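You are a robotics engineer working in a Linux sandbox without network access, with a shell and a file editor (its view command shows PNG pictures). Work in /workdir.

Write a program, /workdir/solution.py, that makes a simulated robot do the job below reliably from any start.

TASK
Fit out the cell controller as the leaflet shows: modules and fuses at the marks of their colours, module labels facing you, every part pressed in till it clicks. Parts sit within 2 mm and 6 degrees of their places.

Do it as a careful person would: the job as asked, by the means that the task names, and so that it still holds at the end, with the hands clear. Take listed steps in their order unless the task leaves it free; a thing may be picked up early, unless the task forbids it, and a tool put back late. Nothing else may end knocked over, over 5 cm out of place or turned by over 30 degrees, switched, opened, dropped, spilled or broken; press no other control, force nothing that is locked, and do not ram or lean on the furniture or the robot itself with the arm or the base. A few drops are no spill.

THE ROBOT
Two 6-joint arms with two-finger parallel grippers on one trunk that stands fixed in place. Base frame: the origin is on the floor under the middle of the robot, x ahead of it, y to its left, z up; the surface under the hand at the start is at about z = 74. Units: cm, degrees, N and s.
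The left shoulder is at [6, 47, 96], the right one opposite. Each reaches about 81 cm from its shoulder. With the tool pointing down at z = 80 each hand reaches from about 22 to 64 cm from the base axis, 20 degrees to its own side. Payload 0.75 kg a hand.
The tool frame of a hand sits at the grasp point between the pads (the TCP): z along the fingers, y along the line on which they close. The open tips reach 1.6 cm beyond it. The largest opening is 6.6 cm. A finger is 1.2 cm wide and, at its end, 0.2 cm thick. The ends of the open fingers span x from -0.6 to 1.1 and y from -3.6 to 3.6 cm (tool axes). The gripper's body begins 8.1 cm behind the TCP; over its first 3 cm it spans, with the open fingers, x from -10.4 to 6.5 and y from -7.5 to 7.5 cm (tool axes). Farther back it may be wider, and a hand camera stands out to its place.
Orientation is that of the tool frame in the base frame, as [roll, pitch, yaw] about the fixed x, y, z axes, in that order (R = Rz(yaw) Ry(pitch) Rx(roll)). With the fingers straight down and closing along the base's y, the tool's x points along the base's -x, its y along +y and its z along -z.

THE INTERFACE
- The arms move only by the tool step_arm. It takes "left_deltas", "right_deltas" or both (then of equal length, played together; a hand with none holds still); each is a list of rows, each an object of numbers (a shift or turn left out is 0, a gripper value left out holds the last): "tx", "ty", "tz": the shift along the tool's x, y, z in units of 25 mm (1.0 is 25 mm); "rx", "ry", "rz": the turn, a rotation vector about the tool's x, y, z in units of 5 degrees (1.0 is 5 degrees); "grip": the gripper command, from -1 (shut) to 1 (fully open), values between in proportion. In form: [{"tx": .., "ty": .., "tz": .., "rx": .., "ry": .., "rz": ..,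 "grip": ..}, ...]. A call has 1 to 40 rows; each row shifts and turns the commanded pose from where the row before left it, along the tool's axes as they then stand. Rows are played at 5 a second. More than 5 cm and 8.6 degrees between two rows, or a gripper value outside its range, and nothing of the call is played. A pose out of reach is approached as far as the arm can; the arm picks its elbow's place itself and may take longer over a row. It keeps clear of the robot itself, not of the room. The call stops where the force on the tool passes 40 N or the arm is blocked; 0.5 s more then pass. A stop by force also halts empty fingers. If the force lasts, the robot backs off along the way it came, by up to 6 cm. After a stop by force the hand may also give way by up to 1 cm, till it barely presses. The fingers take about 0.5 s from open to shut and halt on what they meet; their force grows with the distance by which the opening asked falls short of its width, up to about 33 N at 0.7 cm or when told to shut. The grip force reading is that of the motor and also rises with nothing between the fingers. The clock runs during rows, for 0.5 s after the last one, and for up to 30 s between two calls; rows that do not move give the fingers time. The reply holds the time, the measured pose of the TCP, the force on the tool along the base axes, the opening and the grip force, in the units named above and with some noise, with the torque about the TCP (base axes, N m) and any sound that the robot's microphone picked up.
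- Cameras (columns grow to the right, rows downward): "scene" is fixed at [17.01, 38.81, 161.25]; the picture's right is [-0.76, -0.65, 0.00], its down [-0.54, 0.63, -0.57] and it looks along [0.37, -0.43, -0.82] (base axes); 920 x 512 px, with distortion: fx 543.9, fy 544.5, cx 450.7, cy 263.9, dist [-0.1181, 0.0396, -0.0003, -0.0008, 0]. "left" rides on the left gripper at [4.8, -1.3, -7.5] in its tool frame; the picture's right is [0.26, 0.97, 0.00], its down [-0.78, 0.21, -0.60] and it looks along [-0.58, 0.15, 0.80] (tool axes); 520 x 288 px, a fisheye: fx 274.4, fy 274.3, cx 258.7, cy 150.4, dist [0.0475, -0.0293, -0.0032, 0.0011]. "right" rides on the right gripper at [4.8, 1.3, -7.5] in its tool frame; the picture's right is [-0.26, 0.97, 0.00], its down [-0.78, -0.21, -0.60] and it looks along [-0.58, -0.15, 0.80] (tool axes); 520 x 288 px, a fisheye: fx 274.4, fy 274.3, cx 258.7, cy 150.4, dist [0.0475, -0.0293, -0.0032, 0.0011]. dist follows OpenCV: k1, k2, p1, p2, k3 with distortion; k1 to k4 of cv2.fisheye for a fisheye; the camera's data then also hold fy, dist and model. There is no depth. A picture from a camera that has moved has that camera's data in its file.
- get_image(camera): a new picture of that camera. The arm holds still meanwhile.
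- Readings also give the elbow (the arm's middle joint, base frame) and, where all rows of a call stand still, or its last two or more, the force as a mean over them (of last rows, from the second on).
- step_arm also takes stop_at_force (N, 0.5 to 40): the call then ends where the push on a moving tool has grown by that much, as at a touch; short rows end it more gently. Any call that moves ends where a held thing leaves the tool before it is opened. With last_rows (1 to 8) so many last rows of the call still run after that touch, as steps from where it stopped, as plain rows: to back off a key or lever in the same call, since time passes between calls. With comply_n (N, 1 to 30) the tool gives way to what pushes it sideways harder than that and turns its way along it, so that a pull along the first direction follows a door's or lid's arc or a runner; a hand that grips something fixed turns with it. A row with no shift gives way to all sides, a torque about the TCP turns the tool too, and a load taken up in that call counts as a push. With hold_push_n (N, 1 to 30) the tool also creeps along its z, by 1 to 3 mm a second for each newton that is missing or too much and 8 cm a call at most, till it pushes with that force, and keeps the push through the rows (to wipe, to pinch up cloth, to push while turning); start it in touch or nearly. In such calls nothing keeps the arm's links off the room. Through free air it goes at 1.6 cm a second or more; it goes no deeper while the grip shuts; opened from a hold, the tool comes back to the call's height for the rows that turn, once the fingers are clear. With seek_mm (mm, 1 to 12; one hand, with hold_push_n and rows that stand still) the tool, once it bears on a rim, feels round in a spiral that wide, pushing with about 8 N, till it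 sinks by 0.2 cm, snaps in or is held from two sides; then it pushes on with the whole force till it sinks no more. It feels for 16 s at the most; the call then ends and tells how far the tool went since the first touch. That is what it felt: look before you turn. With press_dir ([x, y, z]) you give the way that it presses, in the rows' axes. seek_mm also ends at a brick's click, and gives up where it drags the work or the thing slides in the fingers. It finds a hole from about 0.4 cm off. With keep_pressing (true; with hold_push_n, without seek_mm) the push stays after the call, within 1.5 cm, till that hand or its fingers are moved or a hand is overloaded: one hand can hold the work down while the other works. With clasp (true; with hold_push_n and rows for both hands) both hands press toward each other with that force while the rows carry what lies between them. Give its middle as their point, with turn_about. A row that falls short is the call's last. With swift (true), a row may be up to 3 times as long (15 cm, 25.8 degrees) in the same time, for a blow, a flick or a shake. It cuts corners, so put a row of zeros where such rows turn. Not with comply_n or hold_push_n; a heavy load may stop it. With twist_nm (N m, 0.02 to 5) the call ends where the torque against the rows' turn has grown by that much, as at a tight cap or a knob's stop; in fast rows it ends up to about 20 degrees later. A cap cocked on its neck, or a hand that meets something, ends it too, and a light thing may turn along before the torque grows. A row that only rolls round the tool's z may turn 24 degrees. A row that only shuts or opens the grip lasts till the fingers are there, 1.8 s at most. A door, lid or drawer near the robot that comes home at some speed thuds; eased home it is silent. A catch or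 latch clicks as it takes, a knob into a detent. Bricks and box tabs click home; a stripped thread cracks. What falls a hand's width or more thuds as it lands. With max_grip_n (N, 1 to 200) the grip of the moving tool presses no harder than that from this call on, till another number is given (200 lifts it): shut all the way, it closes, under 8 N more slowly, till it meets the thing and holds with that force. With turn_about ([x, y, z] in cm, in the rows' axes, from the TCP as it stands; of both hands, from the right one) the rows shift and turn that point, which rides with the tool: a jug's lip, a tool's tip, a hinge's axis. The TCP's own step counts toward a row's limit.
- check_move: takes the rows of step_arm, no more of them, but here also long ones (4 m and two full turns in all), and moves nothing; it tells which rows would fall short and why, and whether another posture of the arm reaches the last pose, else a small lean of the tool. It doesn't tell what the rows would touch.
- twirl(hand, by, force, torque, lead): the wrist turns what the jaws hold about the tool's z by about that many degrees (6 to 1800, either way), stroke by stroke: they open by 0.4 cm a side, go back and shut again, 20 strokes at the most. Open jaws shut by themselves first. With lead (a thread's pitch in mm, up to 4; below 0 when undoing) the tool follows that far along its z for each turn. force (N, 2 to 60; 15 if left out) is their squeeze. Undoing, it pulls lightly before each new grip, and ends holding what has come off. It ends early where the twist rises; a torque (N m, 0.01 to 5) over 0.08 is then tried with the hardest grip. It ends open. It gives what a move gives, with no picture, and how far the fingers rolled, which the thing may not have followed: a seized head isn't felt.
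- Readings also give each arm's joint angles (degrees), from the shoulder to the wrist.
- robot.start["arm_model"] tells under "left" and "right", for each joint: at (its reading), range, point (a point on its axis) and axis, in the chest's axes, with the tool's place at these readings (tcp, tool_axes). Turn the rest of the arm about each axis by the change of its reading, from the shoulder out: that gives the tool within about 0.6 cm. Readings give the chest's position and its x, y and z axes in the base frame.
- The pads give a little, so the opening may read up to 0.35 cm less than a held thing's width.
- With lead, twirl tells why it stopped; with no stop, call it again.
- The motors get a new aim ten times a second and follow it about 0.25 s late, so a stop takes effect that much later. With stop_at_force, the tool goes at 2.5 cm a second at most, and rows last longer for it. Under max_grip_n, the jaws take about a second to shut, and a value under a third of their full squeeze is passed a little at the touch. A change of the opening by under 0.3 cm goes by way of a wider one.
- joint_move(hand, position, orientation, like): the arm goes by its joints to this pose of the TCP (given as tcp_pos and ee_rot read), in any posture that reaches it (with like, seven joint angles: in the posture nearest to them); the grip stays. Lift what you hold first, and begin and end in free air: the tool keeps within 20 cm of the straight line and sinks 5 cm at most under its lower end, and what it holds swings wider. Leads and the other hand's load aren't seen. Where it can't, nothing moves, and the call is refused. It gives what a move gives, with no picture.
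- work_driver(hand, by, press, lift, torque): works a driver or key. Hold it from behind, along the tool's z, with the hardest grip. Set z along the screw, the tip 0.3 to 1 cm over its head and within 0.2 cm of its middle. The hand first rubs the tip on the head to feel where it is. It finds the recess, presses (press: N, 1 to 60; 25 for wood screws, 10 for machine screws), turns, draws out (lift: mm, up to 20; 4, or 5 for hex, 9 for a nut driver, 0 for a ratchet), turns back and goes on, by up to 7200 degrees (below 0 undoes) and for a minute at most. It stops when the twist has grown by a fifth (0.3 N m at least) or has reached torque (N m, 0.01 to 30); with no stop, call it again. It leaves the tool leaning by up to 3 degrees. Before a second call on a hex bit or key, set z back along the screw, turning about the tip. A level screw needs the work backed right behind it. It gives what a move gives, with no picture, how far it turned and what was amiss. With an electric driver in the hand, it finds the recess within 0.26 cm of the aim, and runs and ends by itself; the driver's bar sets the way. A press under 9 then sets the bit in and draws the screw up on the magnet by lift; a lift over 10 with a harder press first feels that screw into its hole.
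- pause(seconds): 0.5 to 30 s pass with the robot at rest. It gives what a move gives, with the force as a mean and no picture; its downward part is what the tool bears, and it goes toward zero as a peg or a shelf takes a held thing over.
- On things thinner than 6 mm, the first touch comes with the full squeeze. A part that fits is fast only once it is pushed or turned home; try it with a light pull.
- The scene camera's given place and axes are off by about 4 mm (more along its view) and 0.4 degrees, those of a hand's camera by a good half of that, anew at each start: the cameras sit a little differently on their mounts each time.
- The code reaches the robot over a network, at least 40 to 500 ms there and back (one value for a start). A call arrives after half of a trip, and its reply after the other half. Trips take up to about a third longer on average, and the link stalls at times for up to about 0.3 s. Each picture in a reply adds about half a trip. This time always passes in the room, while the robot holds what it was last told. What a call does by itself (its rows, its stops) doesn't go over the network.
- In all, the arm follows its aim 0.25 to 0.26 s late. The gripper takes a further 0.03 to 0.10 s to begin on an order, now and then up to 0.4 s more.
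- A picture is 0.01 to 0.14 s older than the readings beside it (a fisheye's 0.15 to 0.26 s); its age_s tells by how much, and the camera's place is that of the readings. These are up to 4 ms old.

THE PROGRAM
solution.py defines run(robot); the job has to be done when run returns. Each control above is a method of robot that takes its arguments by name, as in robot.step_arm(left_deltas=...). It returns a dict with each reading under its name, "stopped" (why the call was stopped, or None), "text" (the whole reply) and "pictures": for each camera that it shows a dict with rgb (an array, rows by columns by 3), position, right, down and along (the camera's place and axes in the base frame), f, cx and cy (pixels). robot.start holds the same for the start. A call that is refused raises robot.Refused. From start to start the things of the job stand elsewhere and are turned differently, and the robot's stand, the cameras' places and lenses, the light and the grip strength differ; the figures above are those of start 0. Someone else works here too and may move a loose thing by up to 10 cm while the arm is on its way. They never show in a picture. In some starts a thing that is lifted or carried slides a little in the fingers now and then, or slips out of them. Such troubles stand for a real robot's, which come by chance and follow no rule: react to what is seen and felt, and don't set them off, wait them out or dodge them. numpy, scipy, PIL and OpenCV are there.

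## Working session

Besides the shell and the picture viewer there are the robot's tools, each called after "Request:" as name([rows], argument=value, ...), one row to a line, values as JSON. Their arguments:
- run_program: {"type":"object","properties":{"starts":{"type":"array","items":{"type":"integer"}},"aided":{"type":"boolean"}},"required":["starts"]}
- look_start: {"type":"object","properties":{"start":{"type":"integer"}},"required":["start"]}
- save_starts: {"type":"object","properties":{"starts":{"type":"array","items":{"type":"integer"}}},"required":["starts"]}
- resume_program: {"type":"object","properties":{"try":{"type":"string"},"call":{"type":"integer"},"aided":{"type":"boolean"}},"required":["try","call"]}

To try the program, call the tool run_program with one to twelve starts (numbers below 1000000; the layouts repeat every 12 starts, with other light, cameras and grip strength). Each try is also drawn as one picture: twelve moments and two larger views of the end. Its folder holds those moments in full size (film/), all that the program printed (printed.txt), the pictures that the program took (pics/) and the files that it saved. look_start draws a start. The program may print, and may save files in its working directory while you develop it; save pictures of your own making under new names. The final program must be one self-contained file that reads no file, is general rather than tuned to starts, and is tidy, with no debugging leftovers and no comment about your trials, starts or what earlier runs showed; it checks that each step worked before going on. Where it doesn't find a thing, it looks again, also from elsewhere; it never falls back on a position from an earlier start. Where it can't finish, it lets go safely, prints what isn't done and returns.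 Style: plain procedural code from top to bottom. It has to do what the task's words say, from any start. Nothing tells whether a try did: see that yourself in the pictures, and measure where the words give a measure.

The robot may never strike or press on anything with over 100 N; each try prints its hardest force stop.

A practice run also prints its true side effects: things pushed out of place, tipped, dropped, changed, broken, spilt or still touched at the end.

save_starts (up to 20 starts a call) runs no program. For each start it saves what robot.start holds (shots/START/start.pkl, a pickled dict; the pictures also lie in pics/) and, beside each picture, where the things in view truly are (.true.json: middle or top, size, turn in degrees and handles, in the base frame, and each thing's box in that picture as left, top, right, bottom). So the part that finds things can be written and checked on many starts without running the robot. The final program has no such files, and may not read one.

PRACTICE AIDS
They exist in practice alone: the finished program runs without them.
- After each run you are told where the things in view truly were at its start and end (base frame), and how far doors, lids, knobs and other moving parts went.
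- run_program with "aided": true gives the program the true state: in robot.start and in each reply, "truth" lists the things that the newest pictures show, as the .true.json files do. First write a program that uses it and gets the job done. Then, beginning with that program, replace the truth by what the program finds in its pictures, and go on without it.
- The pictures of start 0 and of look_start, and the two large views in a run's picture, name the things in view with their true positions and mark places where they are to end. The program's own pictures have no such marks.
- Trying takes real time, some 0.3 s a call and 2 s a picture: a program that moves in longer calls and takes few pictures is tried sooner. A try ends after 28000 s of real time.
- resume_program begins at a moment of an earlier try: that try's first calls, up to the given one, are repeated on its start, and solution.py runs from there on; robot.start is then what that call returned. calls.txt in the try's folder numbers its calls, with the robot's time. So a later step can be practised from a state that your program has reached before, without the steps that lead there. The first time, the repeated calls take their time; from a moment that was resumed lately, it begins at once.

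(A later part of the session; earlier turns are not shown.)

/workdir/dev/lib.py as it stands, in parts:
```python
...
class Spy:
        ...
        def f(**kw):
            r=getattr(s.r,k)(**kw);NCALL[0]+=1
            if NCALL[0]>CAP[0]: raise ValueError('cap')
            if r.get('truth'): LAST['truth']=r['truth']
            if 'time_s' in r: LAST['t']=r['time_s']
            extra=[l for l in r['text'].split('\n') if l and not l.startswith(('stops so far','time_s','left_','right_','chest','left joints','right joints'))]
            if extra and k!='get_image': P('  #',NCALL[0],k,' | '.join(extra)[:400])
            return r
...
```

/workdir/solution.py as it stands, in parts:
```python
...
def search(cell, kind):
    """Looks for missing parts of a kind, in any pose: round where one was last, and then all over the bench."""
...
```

Request:
run_program(starts=[96,97,98,99,100,101])

```text
start 96: the program ran to its end; ended at 1630 s after 723 calls; force stops 0; side effects: none; picture: runs/032_start96/film.png
truly, at the start (base frame, cm): power module middle [43.0, 12.4, 77.0], turned -120.0 degrees; terminal plug middle [41.1, -21.5, 75.3], turned -103.0 degrees; network module middle [42.2, 18.7, 77.0], turned -74.0 degrees; input module middle [42.5, 25.5, 77.0], turned -64.0 degrees; terminal plug middle [42.3, -26.0, 75.3], turned -67.0 degrees; drive module middle [52.2, 10.9, 77.0], turned -57.0 degrees; terminal plug middle [46.6, -31.1, 75.3], turned -103.0 degrees; safety module middle [57.9, 18.6, 77.0], turned -106.0 degrees; terminal plug middle [40.4, -36.9, 75.3], turned -53.0 degrees; fibre transceiver middle [66.2, 22.0, 77.0], turned -89.0 degrees; fibre transceiver middle [66.3, 18.0, 77.0], turned -89.0 degrees; relay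 middle [44.9, -12.9, 76.0], turned -91.0 degrees; relay middle [56.3, -25.5, 76.0], turned -62.0 degrees; relay middle [59.4, -35.6, 76.0], turned -95.0 degrees; plug-in fuse middle [68.8, -22.5, 75.3], turned -101.0 degrees; plug-in fuse middle [53.8, -36.5, 75.3], turned -104.0 degrees
truly, at the end (base frame, cm): power module middle [58.9, 3.2, 78.4], turned -90.0 degrees; terminal plug middle [59.3, -6.0, 81.9], turned -90.0 degrees; network module middle [58.9, -1.4, 78.4], turned -90.0 degrees; input module middle [58.9, -6.0, 78.4], turned -90.0 degrees; terminal plug middle [59.3, 3.2, 81.9], turned -90.0 degrees; drive module middle [58.9, -10.6, 78.4], turned -90.0 degrees; terminal plug middle [59.3, -10.6, 81.9], turned -90.0 degrees; safety module middle [58.9, -15.2, 78.4], turned -90.0 degrees; terminal plug middle [59.3, -15.2, 81.9], turned -90.0 degrees; fibre transceiver middle [60.6, -1.4, 80.9], turned -90.0 degrees; fibre transceiver middle [58.0, -1.4, 80.9], turned -90.0 degrees; relay middle [51.1, -1.4, 77.6], turned -90.0 degrees; relay middle [51.1, -6.0, 77.5], turned -90.0 degrees; relay middle [51.1, 3.2, 77.6], turned -90.0 degrees; plug-in fuse middle [51.1, -11.2, 76.8], turned -91.0 degrees; plug-in fuse middle [51.1, -15.4, 76.8], turned -90.0 degrees
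red fuse: the right arm was stopped: stopped in row 2 (right hand): the held thing left the tool; the commanded pose is now the measured one

start 97: the program ran to its end; ended at 1434 s after 705 calls; force stops 0; side effects: none; picture: runs/032_start97/film.png
truly, at the start (base frame, cm): power module middle [37.5, 5.6, 77.0], turned -103.0 degrees; terminal plug middle [44.5, -19.7, 75.3], turned -77.0 degrees; network module middle [43.7, 18.5, 77.0], turned -118.0 degrees; input module middle [50.8, 26.0, 77.0], turned -108.0 degrees; terminal plug middle [59.2, -21.6, 75.3], turned -103.0 degrees; drive module middle [48.7, 10.3, 77.0], turned -74.0 degrees; terminal plug middle [42.2, -33.4, 75.3], turned -84.0 degrees; safety module middle [59.5, 20.4, 77.0], turned -84.0 degrees; terminal plug middle [53.2, -43.3, 75.3], turned -81.0 degrees; fibre transceiver middle [67.5, 20.2, 77.0], turned -74.0 degrees; fibre transceiver middle [68.6, 16.3, 77.0], turned -74.0 degrees; relay middle [44.7, -14.5, 76.0], turned -58.0 degrees; relay middle [58.9, -28.7, 76.0], turned -95.0 degrees; relay middle [43.8, -29.2, 76.0], turned -101.0 degrees; plug-in fuse middle [64.9, -25.9, 75.3], turned -93.0 degrees; plug-in fuse middle [59.6, -34.1, 75.3], turned -105.0 degrees
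truly, at the end (base frame, cm): power module middle [58.9, 3.2, 78.4], turned -90.0 degrees; terminal plug middle [59.3, -10.6, 81.9], turned -89.0 degrees; network module middle [58.9, -1.4, 78.4], turned -90.0 degrees; input module middle [58.9, -6.0, 78.4], turned -90.0 degrees; terminal plug middle [59.3, -15.2, 81.9], turned -90.0 degrees; drive module middle [58.9, -10.6, 78.4], turned -90.0 degrees; terminal plug middle [59.3, -6.0, 81.9], turned -90.0 degrees; safety module middle [58.9, -15.2, 78.4], turned -90.0 degrees; terminal plug middle [59.3, 3.2, 81.9], turned -90.0 degrees; fibre transceiver middle [58.0, -1.4, 80.9], turned -90.0 degrees; fibre transceiver middle [60.6, -1.4, 80.9], turned -90.0 degrees; relay middle [51.1, 3.2, 77.6], turned -91.0 degrees; relay middle [51.1, -1.4, 77.6], turned -90.0 degrees; relay middle [51.1, -6.0, 77.6], turned -90.0 degrees; plug-in fuse middle [51.1, -11.2, 76.9], turned -90.0 degrees; plug-in fuse middle [51.1, -15.4, 76.8], turned -90.0 degrees

start 98: the program ran to its end; ended at 1476 s after 604 calls; force stops 0; side effects: none; picture: runs/032_start98/film.png
truly, at the start (base frame, cm): power module middle [44.3, 2.0, 77.0], turned -78.0 degrees; terminal plug middle [55.8, -24.3, 75.3], turned -87.0 degrees; network module middle [50.1, 19.7, 77.0], turned -85.0 degrees; input module middle [52.4, 25.6, 77.0], turned -103.0 degrees; terminal plug middle [40.4, -29.9, 75.3], turned -92.0 degrees; drive module middle [49.6, 10.0, 77.0], turned -113.0 degrees; terminal plug middle [54.9, -39.3, 75.3], turned -75.0 degrees; safety module middle [60.8, 12.5, 77.0], turned -83.0 degrees; terminal plug middle [40.7, -37.0, 75.3], turned -61.0 degrees; fibre transceiver middle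 [69.7, 21.1, 77.0], turned -86.0 degrees; fibre transceiver middle [70.0, 17.1, 77.0], turned -86.0 degrees; relay middle [45.3, -10.5, 76.0], turned -112.0 degrees; relay middle [44.9, -19.6, 76.0], turned -110.0 degrees; relay middle [61.0, -39.6, 76.0], turned -69.0 degrees; plug-in fuse middle [49.5, -27.8, 75.3], turned -105.0 degrees; plug-in fuse middle [63.4, -23.0, 75.3], turned -99.0 degrees
truly, at the end (base frame, cm): power module middle [58.9, 3.2, 78.4], turned -90.0 degrees; terminal plug middle [59.3, -10.6, 81.9], turned -90.0 degrees; network module middle [58.9, -1.4, 78.4], turned -90.0 degrees; input module middle [58.9, -6.0, 78.4], turned -90.0 degrees; terminal plug middle [59.3, 3.2, 81.9], turned -90.0 degrees; drive module middle [58.9, -10.6, 78.4], turned -90.0 degrees; terminal plug middle [59.3, -15.2, 81.9], turned -90.0 degrees; safety module middle [58.9, -15.2, 78.4], turned -90.0 degrees; terminal plug middle [59.3, -6.0, 81.9], turned -90.0 degrees; fibre transceiver middle [60.6, -1.4, 80.9], turned -90.0 degrees; fibre transceiver middle [58.0, -1.4, 80.9], turned -90.0 degrees; relay middle [51.1, 3.2, 77.6], turned -90.0 degrees; relay middle [51.1, -1.4, 77.6], turned -90.0 degrees; relay middle [51.1, -6.0, 77.6], turned -90.0 degrees; plug-in fuse middle [51.1, -11.2, 76.8], turned -90.0 degrees; plug-in fuse middle [51.1, -15.4, 76.8], turned -90.0 degrees

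start 99: the program ran to its end; ended at 1379 s after 645 calls; force stops 0; side effects: none; picture: runs/032_start99/film.png
truly, at the start (base frame, cm): power module middle [43.0, 8.5, 77.0], turned -122.0 degrees; terminal plug middle [40.5, -22.1, 75.3], turned -52.0 degrees; network module middle [43.0, 18.5, 77.0], turned -107.0 degrees; input module middle [60.5, 28.1, 77.0], turned -88.0 degrees; terminal plug middle [40.0, -15.5, 75.3], turned -126.0 degrees; drive module middle [53.4, 10.4, 77.0], turned -126.0 degrees; terminal plug middle [39.2, -31.5, 75.3], turned -76.0 degrees; safety module middle [64.5, 10.9, 77.0], turned -81.0 degrees; terminal plug middle [52.4, -38.2, 75.3], turned -72.0 degrees; fibre transceiver middle [72.2, 22.0, 77.0], turned -98.0 degrees; fibre transceiver middle [71.6, 18.0, 77.0], turned -98.0 degrees; relay middle [65.5, -12.7, 76.0], turned -84.0 degrees; relay middle [54.4, -27.4, 76.0], turned -76.0 degrees; relay middle [56.6, -33.0, 76.0], turned -83.0 degrees; plug-in fuse middle [59.7, -22.1, 75.3], turned -71.0 degrees; plug-in fuse middle [52.4, -21.7, 75.3], turned -91.0 degrees
truly, at the end (base frame, cm): power module middle [58.9, 3.2, 78.4], turned -90.0 degrees; terminal plug middle [59.3, -15.2, 81.9], turned -90.0 degrees; network module middle [58.9, -1.4, 78.4], turned -90.0 degrees; input module middle [58.9, -6.0, 78.4], turned -90.0 degrees; terminal plug middle [59.3, -6.0, 81.9], turned -90.0 degrees; drive module middle [58.9, -10.6, 78.4], turned -90.0 degrees; terminal plug middle [59.3, -10.6, 81.9], turned -90.0 degrees; safety module middle [58.9, -15.2, 78.4], turned -90.0 degrees; terminal plug middle [59.3, 3.2, 81.9], turned -90.0 degrees; fibre transceiver middle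 [60.6, -1.4, 80.9], turned -89.0 degrees; fibre transceiver middle [58.0, -1.4, 80.9], turned -90.0 degrees; relay middle [51.1, 3.2, 77.6], turned -91.0 degrees; relay middle [51.1, -6.0, 77.6], turned -90.0 degrees; relay middle [51.1, -1.4, 77.6], turned -89.0 degrees; plug-in fuse middle [51.1, -11.2, 76.8], turned -90.0 degrees; plug-in fuse middle [51.1, -15.4, 76.9], turned -91.0 degrees

start 100: the program ran to its end; ended at 1380 s after 674 calls; force stops 0; side effects: none; picture: runs/032_start100/film.png
truly, at the start (base frame, cm): power module middle [42.1, 14.3, 77.0], turned -82.0 degrees; terminal plug middle [42.6, -21.2, 75.3], turned -81.0 degrees; network module middle [49.1, 23.7, 77.0], turned -74.0 degrees; input module middle [38.9, 24.3, 77.0], turned -60.0 degrees; terminal plug middle [46.9, -26.8, 75.3], turned -73.0 degrees; drive module middle [50.7, 14.0, 77.0], turned -79.0 degrees; terminal plug middle [45.3, -32.5, 75.3], turned -110.0 degrees; safety module middle [63.1, 14.4, 77.0], turned -90.0 degrees; terminal plug middle [44.4, -40.2, 75.3], turned -117.0 degrees; fibre transceiver middle [65.9, 23.6, 77.0], turned -90.0 degrees; fibre transceiver middle [65.9, 19.6, 77.0], turned -90.0 degrees; relay middle [54.6, -22.2, 76.0], turned -57.0 degrees; relay middle [57.3, -28.9, 76.0], turned -87.0 degrees; relay middle [54.5, -37.3, 76.0], turned -114.0 degrees; plug-in fuse middle [63.5, -21.7, 75.3], turned -117.0 degrees; plug-in fuse middle [52.0, -28.7, 75.3], turned -113.0 degrees
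truly, at the end (base frame, cm): power module middle [58.9, 3.2, 78.4], turned -90.0 degrees; terminal plug middle [59.3, -15.2, 81.9], turned -90.0 degrees; network module middle [58.9, -1.4, 78.4], turned -90.0 degrees; input module middle [58.9, -6.0, 78.4], turned -90.0 degrees; terminal plug middle [59.3, -10.6, 81.9], turned -90.0 degrees; drive module middle [58.9, -10.6, 78.4], turned -90.0 degrees; terminal plug middle [59.3, -6.0, 81.9], turned -90.0 degrees; safety module middle [58.9, -15.2, 78.4], turned -90.0 degrees; terminal plug middle [59.3, 3.2, 81.9], turned -91.0 degrees; fibre transceiver middle [60.6, -1.4, 80.9], turned -89.0 degrees; fibre transceiver middle [58.0, -1.4, 80.9], turned -90.0 degrees; relay middle [51.1, -6.0, 77.6], turned -90.0 degrees; relay middle [51.1, -1.4, 77.6], turned -90.0 degrees; relay middle [51.1, 3.2, 77.6], turned -90.0 degrees; plug-in fuse middle [51.1, -11.3, 76.9], turned -90.0 degrees; plug-in fuse middle [51.1, -15.4, 76.8], turned -90.0 degrees

start 101: the program ran to its end; ended at 1503 s after 654 calls; force stops 0; side effects: none; picture: runs/032_start101/film.png
truly, at the start (base frame, cm): power module middle [48.3, 12.5, 77.0], turned -106.0 degrees; terminal plug middle [49.3, -24.0, 75.3], turned -96.0 degrees; network module middle [39.6, 10.4, 77.0], turned -87.0 degrees; input module middle [48.7, 28.6, 77.0], turned -72.0 degrees; terminal plug middle [35.3, -26.1, 75.3], turned -110.0 degrees; drive module middle [55.9, 11.6, 77.0], turned -91.0 degrees; terminal plug middle [51.3, -29.6, 75.3], turned -58.0 degrees; safety module middle [58.3, 24.1, 77.0], turned -64.0 degrees; terminal plug middle [59.9, -37.0, 75.3], turned -67.0 degrees; fibre transceiver middle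 [66.5, 18.4, 77.0], turned -64.0 degrees; fibre transceiver middle [68.3, 14.8, 77.0], turned -64.0 degrees; relay middle [54.8, -22.8, 76.0], turned -122.0 degrees; relay middle [43.9, -18.3, 76.0], turned -99.0 degrees; relay middle [54.5, -38.5, 76.0], turned -103.0 degrees; plug-in fuse middle [57.3, -29.4, 75.3], turned -82.0 degrees; plug-in fuse middle [64.4, -29.0, 75.3], turned -79.0 degrees
truly, at the end (base frame, cm): power module middle [58.9, 3.2, 78.4], turned -90.0 degrees; terminal plug middle [59.3, 3.2, 81.9], turned -90.0 degrees; network module middle [58.9, -1.4, 78.4], turned -90.0 degrees; input module middle [58.9, -6.0, 78.4], turned -90.0 degrees; terminal plug middle [59.3, -10.6, 81.9], turned -90.0 degrees; drive module middle [58.9, -10.6, 78.4], turned -90.0 degrees; terminal plug middle [59.3, -6.0, 81.9], turned -90.0 degrees; safety module middle [58.9, -15.2, 78.4], turned -90.0 degrees; terminal plug middle [59.3, -15.2, 81.9], turned -90.0 degrees; fibre transceiver middle [60.6, -1.4, 80.9], turned -90.0 degrees; fibre transceiver middle [58.0, -1.4, 80.9], turned -90.0 degrees; relay middle [51.1, -1.4, 77.6], turned -90.0 degrees; relay middle [51.1, 3.2, 77.6], turned -90.0 degrees; relay middle [51.1, -6.0, 77.6], turned -90.0 degrees; plug-in fuse middle [51.1, -11.2, 76.8], turned -90.0 degrees; plug-in fuse middle [51.1, -15.4, 76.9], turned -90.0 degrees
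```

```bash
cd /workdir; md5sum solution.py dev/final_v1.py; ls -d runs/03[2-9]*
```

```text
0ba80cf2250fa13eec18a3bf21b64c9e  solution.py
0ba80cf2250fa13eec18a3bf21b64c9e  dev/final_v1.py
runs/032_start100
runs/032_start101
runs/032_start96
runs/032_start97
runs/032_start98
runs/032_start99
```

Request:
run_program(starts=[102,103,104,105,106,107])

```text
start 102: the program ran to its end; ended at 1567 s after 680 calls; force stops 0; side effects: none; picture: runs/033_start102/film.png
truly, at the start (base frame, cm): power module middle [36.6, 6.2, 77.0], turned -80.0 degrees; terminal plug middle [41.3, -14.4, 75.3], turned -84.0 degrees; network module middle [53.8, 22.0, 77.0], turned -112.0 degrees; input module middle [41.2, 18.8, 77.0], turned -54.0 degrees; terminal plug middle [42.6, -27.4, 75.3], turned -97.0 degrees; drive module middle [47.2, 11.8, 77.0], turned -106.0 degrees; terminal plug middle [58.3, -28.9, 75.3], turned -78.0 degrees; safety module middle [58.3, 11.6, 77.0], turned -82.0 degrees; terminal plug middle [57.3, -38.3, 75.3], turned -104.0 degrees; fibre transceiver middle [68.3, 22.9, 77.0], turned -75.0 degrees; fibre transceiver middle [69.4, 19.1, 77.0], turned -75.0 degrees; relay middle [66.4, -17.8, 76.0], turned -73.0 degrees; relay middle [55.3, -21.3, 76.0], turned -66.0 degrees; relay middle [63.1, -38.9, 76.0], turned -72.0 degrees; plug-in fuse middle [61.0, -23.3, 75.3], turned -112.0 degrees; plug-in fuse middle [65.1, -33.5, 75.3], turned -99.0 degrees
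truly, at the end (base frame, cm): power module middle [58.9, 3.2, 78.4], turned -89.0 degrees; terminal plug middle [59.3, 3.2, 81.9], turned -89.0 degrees; network module middle [58.9, -1.4, 78.4], turned -90.0 degrees; input module middle [58.9, -6.0, 78.4], turned -90.0 degrees; terminal plug middle [59.3, -6.0, 81.9], turned -90.0 degrees; drive module middle [58.9, -10.6, 78.4], turned -90.0 degrees; terminal plug middle [59.3, -15.2, 81.9], turned -90.0 degrees; safety module middle [58.9, -15.2, 78.4], turned -90.0 degrees; terminal plug middle [59.3, -10.6, 81.9], turned -90.0 degrees; fibre transceiver middle [60.6, -1.4, 80.9], turned -90.0 degrees; fibre transceiver middle [58.0, -1.4, 80.9], turned -89.0 degrees; relay middle [51.1, 3.2, 77.6], turned -90.0 degrees; relay middle [51.1, -5.9, 77.6], turned -90.0 degrees; relay middle [51.1, -1.4, 77.6], turned -90.0 degrees; plug-in fuse middle [51.1, -11.2, 76.8], turned -90.0 degrees; plug-in fuse middle [51.1, -15.4, 76.8], turned -90.0 degrees
input module: the right arm was stopped: stopped in row 4 (right hand): the held thing left the tool; the commanded pose is now the measured one
drive module: the right arm was stopped: stopped in row 7 (right hand): the held thing left the tool; the commanded pose is now the measured one
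front transceiver: the left arm was stopped: stopped in row 6 (left hand): the held thing left the tool; the commanded pose is now the measured one

start 103: the program ran to its end; ended at 1405 s after 654 calls; force stops 0; side effects: none; picture: runs/033_start103/film.png
truly, at the start (base frame, cm): power module middle [43.2, 1.5, 77.0], turned -77.0 degrees; terminal plug middle [48.8, -21.3, 75.3], turned -84.0 degrees; network module middle [52.1, 21.0, 77.0], turned -111.0 degrees; input module middle [37.4, 15.4, 77.0], turned -76.0 degrees; terminal plug middle [49.1, -25.9, 75.3], turned -99.0 degrees; drive module middle [53.8, 13.7, 77.0], turned -109.0 degrees; terminal plug middle [42.6, -33.9, 75.3], turned -58.0 degrees; safety module middle [59.9, 24.0, 77.0], turned -110.0 degrees; terminal plug middle [45.5, -43.3, 75.3], turned -103.0 degrees; fibre transceiver middle [66.1, 17.3, 77.0], turned -86.0 degrees; fibre transceiver middle [66.5, 13.4, 77.0], turned -86.0 degrees; relay middle [43.6, -25.3, 76.0], turned -111.0 degrees; relay middle [55.9, -21.3, 76.0], turned -107.0 degrees; relay middle [58.9, -29.2, 76.0], turned -74.0 degrees; plug-in fuse middle [52.9, -30.6, 75.3], turned -70.0 degrees; plug-in fuse middle [71.2, -33.0, 75.3], turned -101.0 degrees
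truly, at the end (base frame, cm): power module middle [58.9, 3.2, 78.4], turned -90.0 degrees; terminal plug middle [59.3, -10.6, 81.9], turned -90.0 degrees; network module middle [58.9, -1.4, 78.4], turned -89.0 degrees; input module middle [58.9, -6.0, 78.4], turned -90.0 degrees; terminal plug middle [59.3, -6.0, 81.9], turned -89.0 degrees; drive module middle [58.9, -10.6, 78.4], turned -90.0 degrees; terminal plug middle [59.3, 3.2, 81.9], turned -89.0 degrees; safety module middle [58.9, -15.2, 78.4], turned -90.0 degrees; terminal plug middle [59.3, -15.2, 81.9], turned -90.0 degrees; fibre transceiver middle [60.6, -1.4, 80.9], turned -89.0 degrees; fibre transceiver middle [58.0, -1.4, 80.9], turned -90.0 degrees; relay middle [51.1, 3.2, 77.6], turned -89.0 degrees; relay middle [51.1, -1.4, 77.6], turned -90.0 degrees; relay middle [51.1, -6.0, 77.5], turned -91.0 degrees; plug-in fuse middle [51.1, -11.2, 76.8], turned -90.0 degrees; plug-in fuse middle [51.1, -15.4, 76.8], turned -90.0 degrees

start 104: the program ran to its end; ended at 1672 s after 747 calls; force stops 0; side effects: none; picture: runs/033_start104/film.png
truly, at the start (base frame, cm): power module middle [40.6, 13.7, 77.0], turned -103.0 degrees; terminal plug middle [40.2, -12.7, 75.3], turned -92.0 degrees; network module middle [48.9, 18.0, 77.0], turned -99.0 degrees; input module middle [46.1, 26.8, 77.0], turned -72.0 degrees; terminal plug middle [39.7, -21.9, 75.3], turned -115.0 degrees; drive module middle [50.7, 12.0, 77.0], turned -82.0 degrees; terminal plug middle [40.4, -34.3, 75.3], turned -62.0 degrees; safety module middle [59.4, 21.7, 77.0], turned -91.0 degrees; terminal plug middle [51.1, -43.8, 75.3], turned -66.0 degrees; fibre transceiver middle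 [66.2, 20.2, 77.0], turned -88.0 degrees; fibre transceiver middle [66.3, 16.2, 77.0], turned -88.0 degrees; relay middle [55.8, -23.0, 76.0], turned -109.0 degrees; relay middle [62.6, -21.3, 76.0], turned -61.0 degrees; relay middle [68.4, -30.7, 76.0], turned -92.0 degrees; plug-in fuse middle [61.0, -26.4, 75.3], turned -119.0 degrees; plug-in fuse middle [54.2, -33.9, 75.3], turned -72.0 degrees
truly, at the end (base frame, cm): power module middle [58.9, 3.2, 78.4], turned -90.0 degrees; terminal plug middle [59.3, -10.6, 81.9], turned -90.0 degrees; network module middle [58.9, -1.4, 78.4], turned -90.0 degrees; input module middle [58.9, -6.0, 78.4], turned -90.0 degrees; terminal plug middle [59.3, -6.0, 81.9], turned -90.0 degrees; drive module middle [58.9, -10.6, 78.4], turned -90.0 degrees; terminal plug middle [59.3, 3.2, 81.9], turned -90.0 degrees; safety module middle [58.9, -15.2, 78.4], turned -90.0 degrees; terminal plug middle [59.3, -15.2, 81.9], turned -90.0 degrees; fibre transceiver middle [60.6, -1.4, 80.9], turned -90.0 degrees; fibre transceiver middle [58.0, -1.4, 80.9], turned -90.0 degrees; relay middle [51.1, -1.4, 77.6], turned -91.0 degrees; relay middle [51.1, -6.0, 77.5], turned -90.0 degrees; relay middle [51.1, 3.2, 77.6], turned -90.0 degrees; plug-in fuse middle [51.1, -11.2, 76.8], turned -90.0 degrees; plug-in fuse middle [51.1, -15.4, 76.8], turned -90.0 degrees

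start 105: the program ran to its end; ended at 1422 s after 657 calls; force stops 0; side effects: none; picture: runs/033_start105/film.png
truly, at the start (base frame, cm): power module middle [38.2, 6.4, 77.0], turned -98.0 degrees; terminal plug middle [48.9, -25.5, 75.3], turned -94.0 degrees; network module middle [41.4, 21.1, 77.0], turned -58.0 degrees; input module middle [39.7, 12.8, 77.0], turned -91.0 degrees; terminal plug middle [38.1, -21.1, 75.3], turned -111.0 degrees; drive module middle [54.0, 11.5, 77.0], turned -121.0 degrees; terminal plug middle [39.8, -32.9, 75.3], turned -112.0 degrees; safety module middle [57.8, 23.2, 77.0], turned -91.0 degrees; terminal plug middle [43.7, -40.9, 75.3], turned -60.0 degrees; fibre transceiver middle [65.8, 23.6, 77.0], turned -88.0 degrees; fibre transceiver middle [66.0, 19.6, 77.0], turned -88.0 degrees; relay middle [43.9, -23.2, 76.0], turned -103.0 degrees; relay middle [54.3, -24.5, 76.0], turned -69.0 degrees; relay middle [54.9, -31.8, 76.0], turned -96.0 degrees; plug-in fuse middle [63.5, -22.6, 75.3], turned -81.0 degrees; plug-in fuse middle [60.2, -31.9, 75.3], turned -107.0 degrees
truly, at the end (base frame, cm): power module middle [58.9, 3.2, 78.4], turned -90.0 degrees; terminal plug middle [59.3, 3.2, 81.9], turned -90.0 degrees; network module middle [58.9, -1.4, 78.4], turned -90.0 degrees; input module middle [58.9, -6.0, 78.4], turned -90.0 degrees; terminal plug middle [59.3, -6.0, 81.9], turned -90.0 degrees; drive module middle [58.9, -10.6, 78.4], turned -90.0 degrees; terminal plug middle [59.3, -10.6, 81.9], turned -90.0 degrees; safety module middle [58.9, -15.2, 78.4], turned -90.0 degrees; terminal plug middle [59.3, -15.2, 81.9], turned -90.0 degrees; fibre transceiver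 middle [60.6, -1.4, 80.9], turned -90.0 degrees; fibre transceiver middle [58.0, -1.4, 80.9], turned -90.0 degrees; relay middle [51.1, -1.4, 77.6], turned -90.0 degrees; relay middle [51.1, 3.2, 77.6], turned -90.0 degrees; relay middle [51.1, -6.0, 77.5], turned -89.0 degrees; plug-in fuse middle [51.1, -11.2, 76.8], turned -90.0 degrees; plug-in fuse middle [51.1, -15.4, 76.8], turned -90.0 degrees

start 106: the program ran to its end; ended at 1367 s after 678 calls; force stops 0; side effects: none; picture: runs/033_start106/film.png
truly, at the start (base frame, cm): power module middle [39.6, 5.4, 77.0], turned -65.0 degrees; terminal plug middle [55.1, -29.4, 75.3], turned -76.0 degrees; network module middle [47.8, 20.5, 77.0], turned -77.0 degrees; input module middle [40.1, 20.6, 77.0], turned -93.0 degrees; terminal plug middle [41.5, -23.7, 75.3], turned -71.0 degrees; drive module middle [47.4, 10.5, 77.0], turned -79.0 degrees; terminal plug middle [39.3, -32.5, 75.3], turned -91.0 degrees; safety module middle [61.7, 13.6, 77.0], turned -123.0 degrees; terminal plug middle [44.9, -37.0, 75.3], turned -77.0 degrees; fibre transceiver middle [68.8, 24.5, 77.0], turned -91.0 degrees; fibre transceiver middle [68.7, 20.5, 77.0], turned -91.0 degrees; relay middle [45.0, -17.4, 76.0], turned -124.0 degrees; relay middle [58.8, -23.8, 76.0], turned -102.0 degrees; relay middle [58.8, -35.0, 76.0], turned -110.0 degrees; plug-in fuse middle [66.4, -16.9, 75.3], turned -92.0 degrees; plug-in fuse middle [64.9, -26.8, 75.3], turned -122.0 degrees
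truly, at the end (base frame, cm): power module middle [58.9, 3.2, 78.4], turned -90.0 degrees; terminal plug middle [59.3, 3.2, 81.9], turned -90.0 degrees; network module middle [58.9, -1.4, 78.4], turned -90.0 degrees; input module middle [58.9, -6.0, 78.4], turned -90.0 degrees; terminal plug middle [59.3, -10.6, 81.9], turned -90.0 degrees; drive module middle [58.9, -10.6, 78.4], turned -90.0 degrees; terminal plug middle [59.3, -6.0, 81.9], turned -89.0 degrees; safety module middle [58.9, -15.2, 78.4], turned -90.0 degrees; terminal plug middle [59.3, -15.2, 81.9], turned -90.0 degrees; fibre transceiver middle [60.6, -1.4, 80.9], turned -90.0 degrees; fibre transceiver middle [58.0, -1.4, 80.9], turned -90.0 degrees; relay middle [51.1, 3.2, 77.6], turned -91.0 degrees; relay middle [51.1, -6.0, 77.6], turned -90.0 degrees; relay middle [51.1, -1.4, 77.5], turned -90.0 degrees; plug-in fuse middle [51.1, -11.2, 76.8], turned -90.0 degrees; plug-in fuse middle [51.1, -15.4, 76.8], turned -89.0 degrees

start 107: the program ran to its end; ended at 1546 s after 745 calls; force stops 0; side effects: none; picture: runs/033_start107/film.png
truly, at the start (base frame, cm): power module middle [41.6, 12.0, 77.0], turned -113.0 degrees; terminal plug middle [48.6, -22.3, 75.3], turned -79.0 degrees; network module middle [49.0, 21.9, 77.0], turned -82.0 degrees; input module middle [58.6, 25.1, 77.0], turned -72.0 degrees; terminal plug middle [57.7, -32.1, 75.3], turned -76.0 degrees; drive module middle [52.8, 12.8, 77.0], turned -115.0 degrees; terminal plug middle [38.3, -23.3, 75.3], turned -70.0 degrees; safety module middle [58.9, 19.1, 77.0], turned -103.0 degrees; terminal plug middle [49.8, -36.3, 75.3], turned -67.0 degrees; fibre transceiver middle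 [69.9, 23.6, 77.0], turned -116.0 degrees; fibre transceiver middle [68.1, 20.0, 77.0], turned -116.0 degrees; relay middle [65.4, -17.4, 76.0], turned -58.0 degrees; relay middle [57.4, -23.0, 76.0], turned -104.0 degrees; relay middle [56.8, -38.1, 76.0], turned -111.0 degrees; plug-in fuse middle [52.6, -26.4, 75.3], turned -111.0 degrees; plug-in fuse middle [66.2, -22.4, 75.3], turned -102.0 degrees
truly, at the end (base frame, cm): power module middle [58.9, 3.2, 78.4], turned -89.0 degrees; terminal plug middle [59.3, 3.2, 81.9], turned -89.0 degrees; network module middle [58.9, -1.4, 78.4], turned -90.0 degrees; input module middle [58.9, -6.0, 78.4], turned -90.0 degrees; terminal plug middle [59.3, -15.2, 81.9], turned -90.0 degrees; drive module middle [58.9, -10.6, 78.4], turned -90.0 degrees; terminal plug middle [59.3, -6.0, 81.9], turned -90.0 degrees; safety module middle [58.9, -15.2, 78.4], turned -90.0 degrees; terminal plug middle [59.3, -10.6, 81.9], turned -90.0 degrees; fibre transceiver middle [58.0, -1.4, 80.9], turned -90.0 degrees; fibre transceiver middle [60.6, -1.4, 80.9], turned -90.0 degrees; relay middle [51.1, 3.2, 77.6], turned -90.0 degrees; relay middle [51.1, -1.4, 77.5], turned -90.0 degrees; relay middle [51.1, -6.0, 77.5], turned -90.0 degrees; plug-in fuse middle [51.1, -11.2, 76.8], turned -90.0 degrees; plug-in fuse middle [51.1, -15.4, 76.8], turned -90.0 degrees
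```

```bash
cd /workdir; md5sum solution.py dev/final_v1.py runs/03[23]_*/solution.py | cut -c1-32 | sort | uniq -c; for d in runs/03[23]_*; do echo "$d: $(cut -c1-75 $d/printed.txt | tr '\n' '|')"; done; rm -f v/a.png; python3 - <<'E'
import cv2,glob,numpy as np,re
ims=[]
for d in sorted(glob.glob('/workdir/runs/03[23]_*'),key=lambda d:int(d.split('start')[1])):
    fs=sorted((f for f in glob.glob(d+'/pics/*.png') if re.search(r'/\d+_(left|right)\.png',f)),key=lambda f:int(f.split('/')[-1].split('_')[0]))
    im=cv2.imread(fs[-1]);cv2.putText(im,d.split('start')[1],(8,280),0,0.8,(255,255,255),2);ims.append(im)
cv2.imwrite('/workdir/v/a.png',np.vstack([np.hstack(ims[i:i+3]) for i in range(0,12,3)]))
E
```

```text
     14 0ba80cf2250fa13eec18a3bf21b64c9e
runs/032_start100: 
runs/032_start101: 
runs/032_start96: red fuse: the right arm was stopped: stopped in row 2 (right hand): the hel|
runs/032_start97: 
runs/032_start98: 
runs/032_start99: 
runs/033_start102: input module: the right arm was stopped: stopped in row 4 (right hand): the|drive module: the right arm was stopped: stopped in row 7 (right hand): the|front transceiver: the left arm was stopped: stopped in row 6 (left hand): |
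runs/033_start103: 
runs/033_start104: 
runs/033_start105: 
runs/033_start106: 
runs/033_start107: 
```

View /workdir/v/a.png

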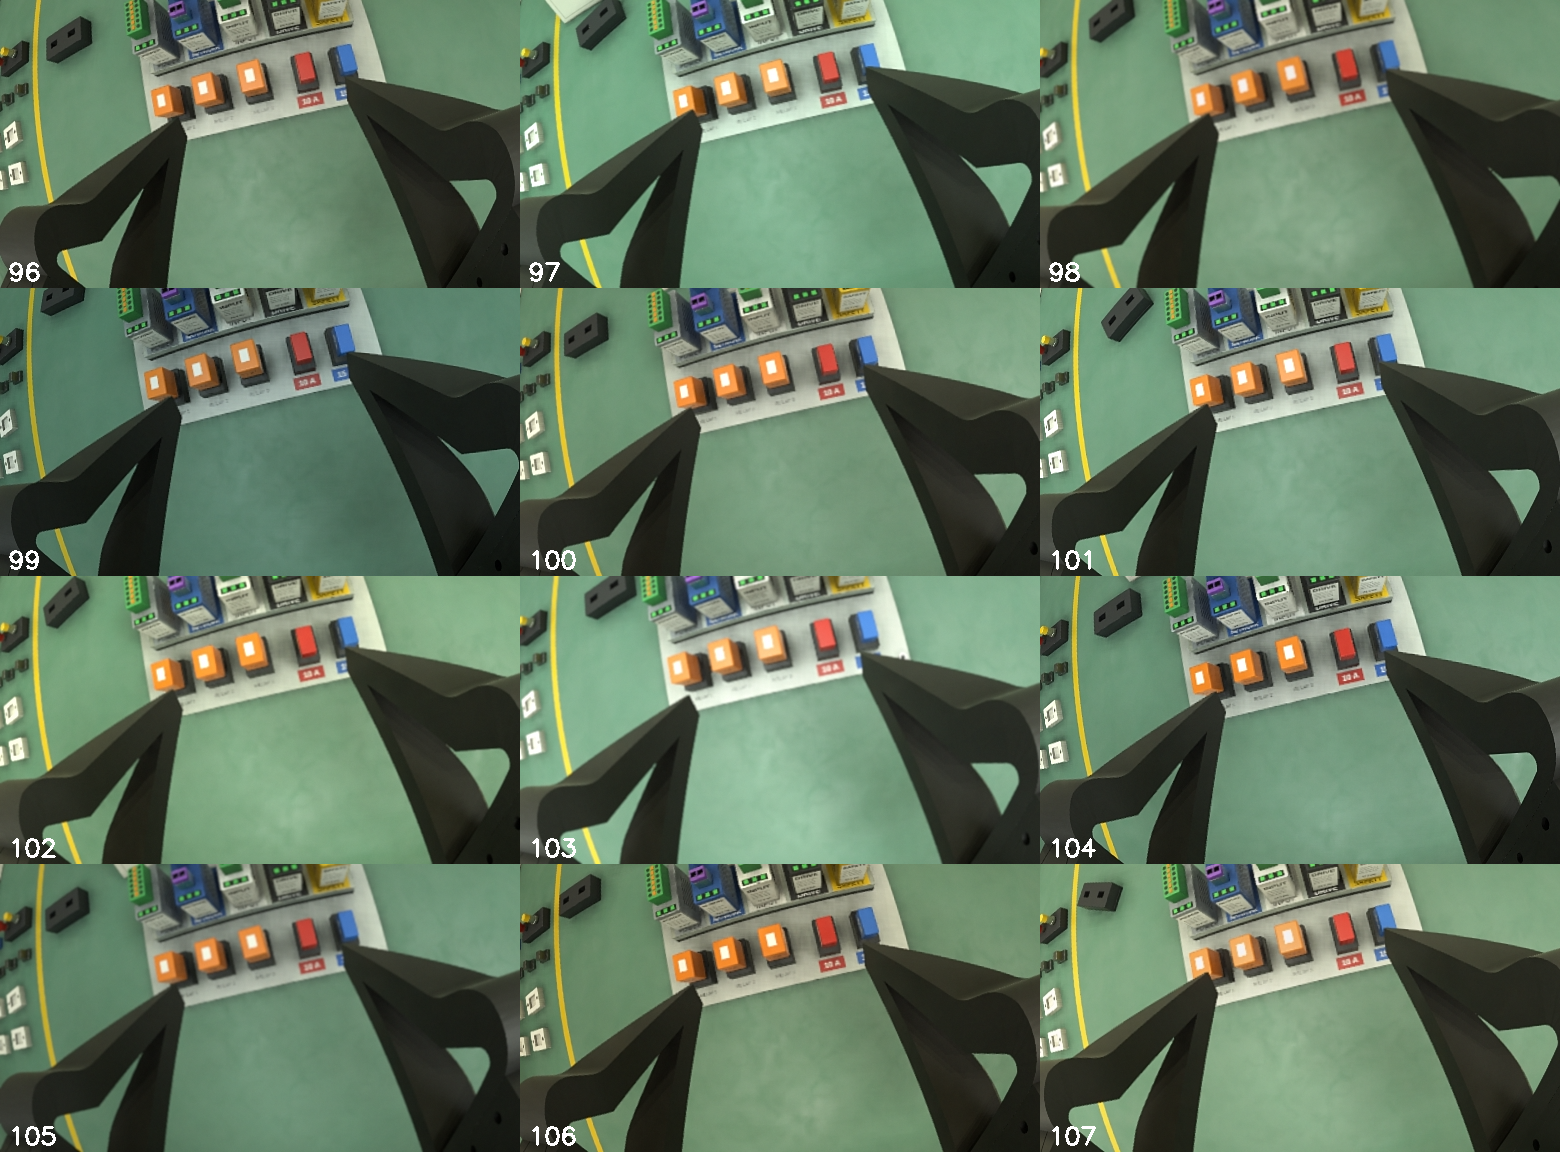

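```bash
cd /workdir && md5sum solution.py dev/final_v1.py && wc -l solution.py && python3 -m py_compile solution.py && echo compiles && grep -nE "open\(|pickle|imread|imwrite|np\.load|np\.save|truth" solution.py | head; ls -d */ | head -40
```

```text
0ba80cf2250fa13eec18a3bf21b64c9e  solution.py
0ba80cf2250fa13eec18a3bf21b64c9e  dev/final_v1.py
2152 solution.py
compiles
__pycache__/
dev/
pics/
runs/
shots/
src/
start0/
v/
```

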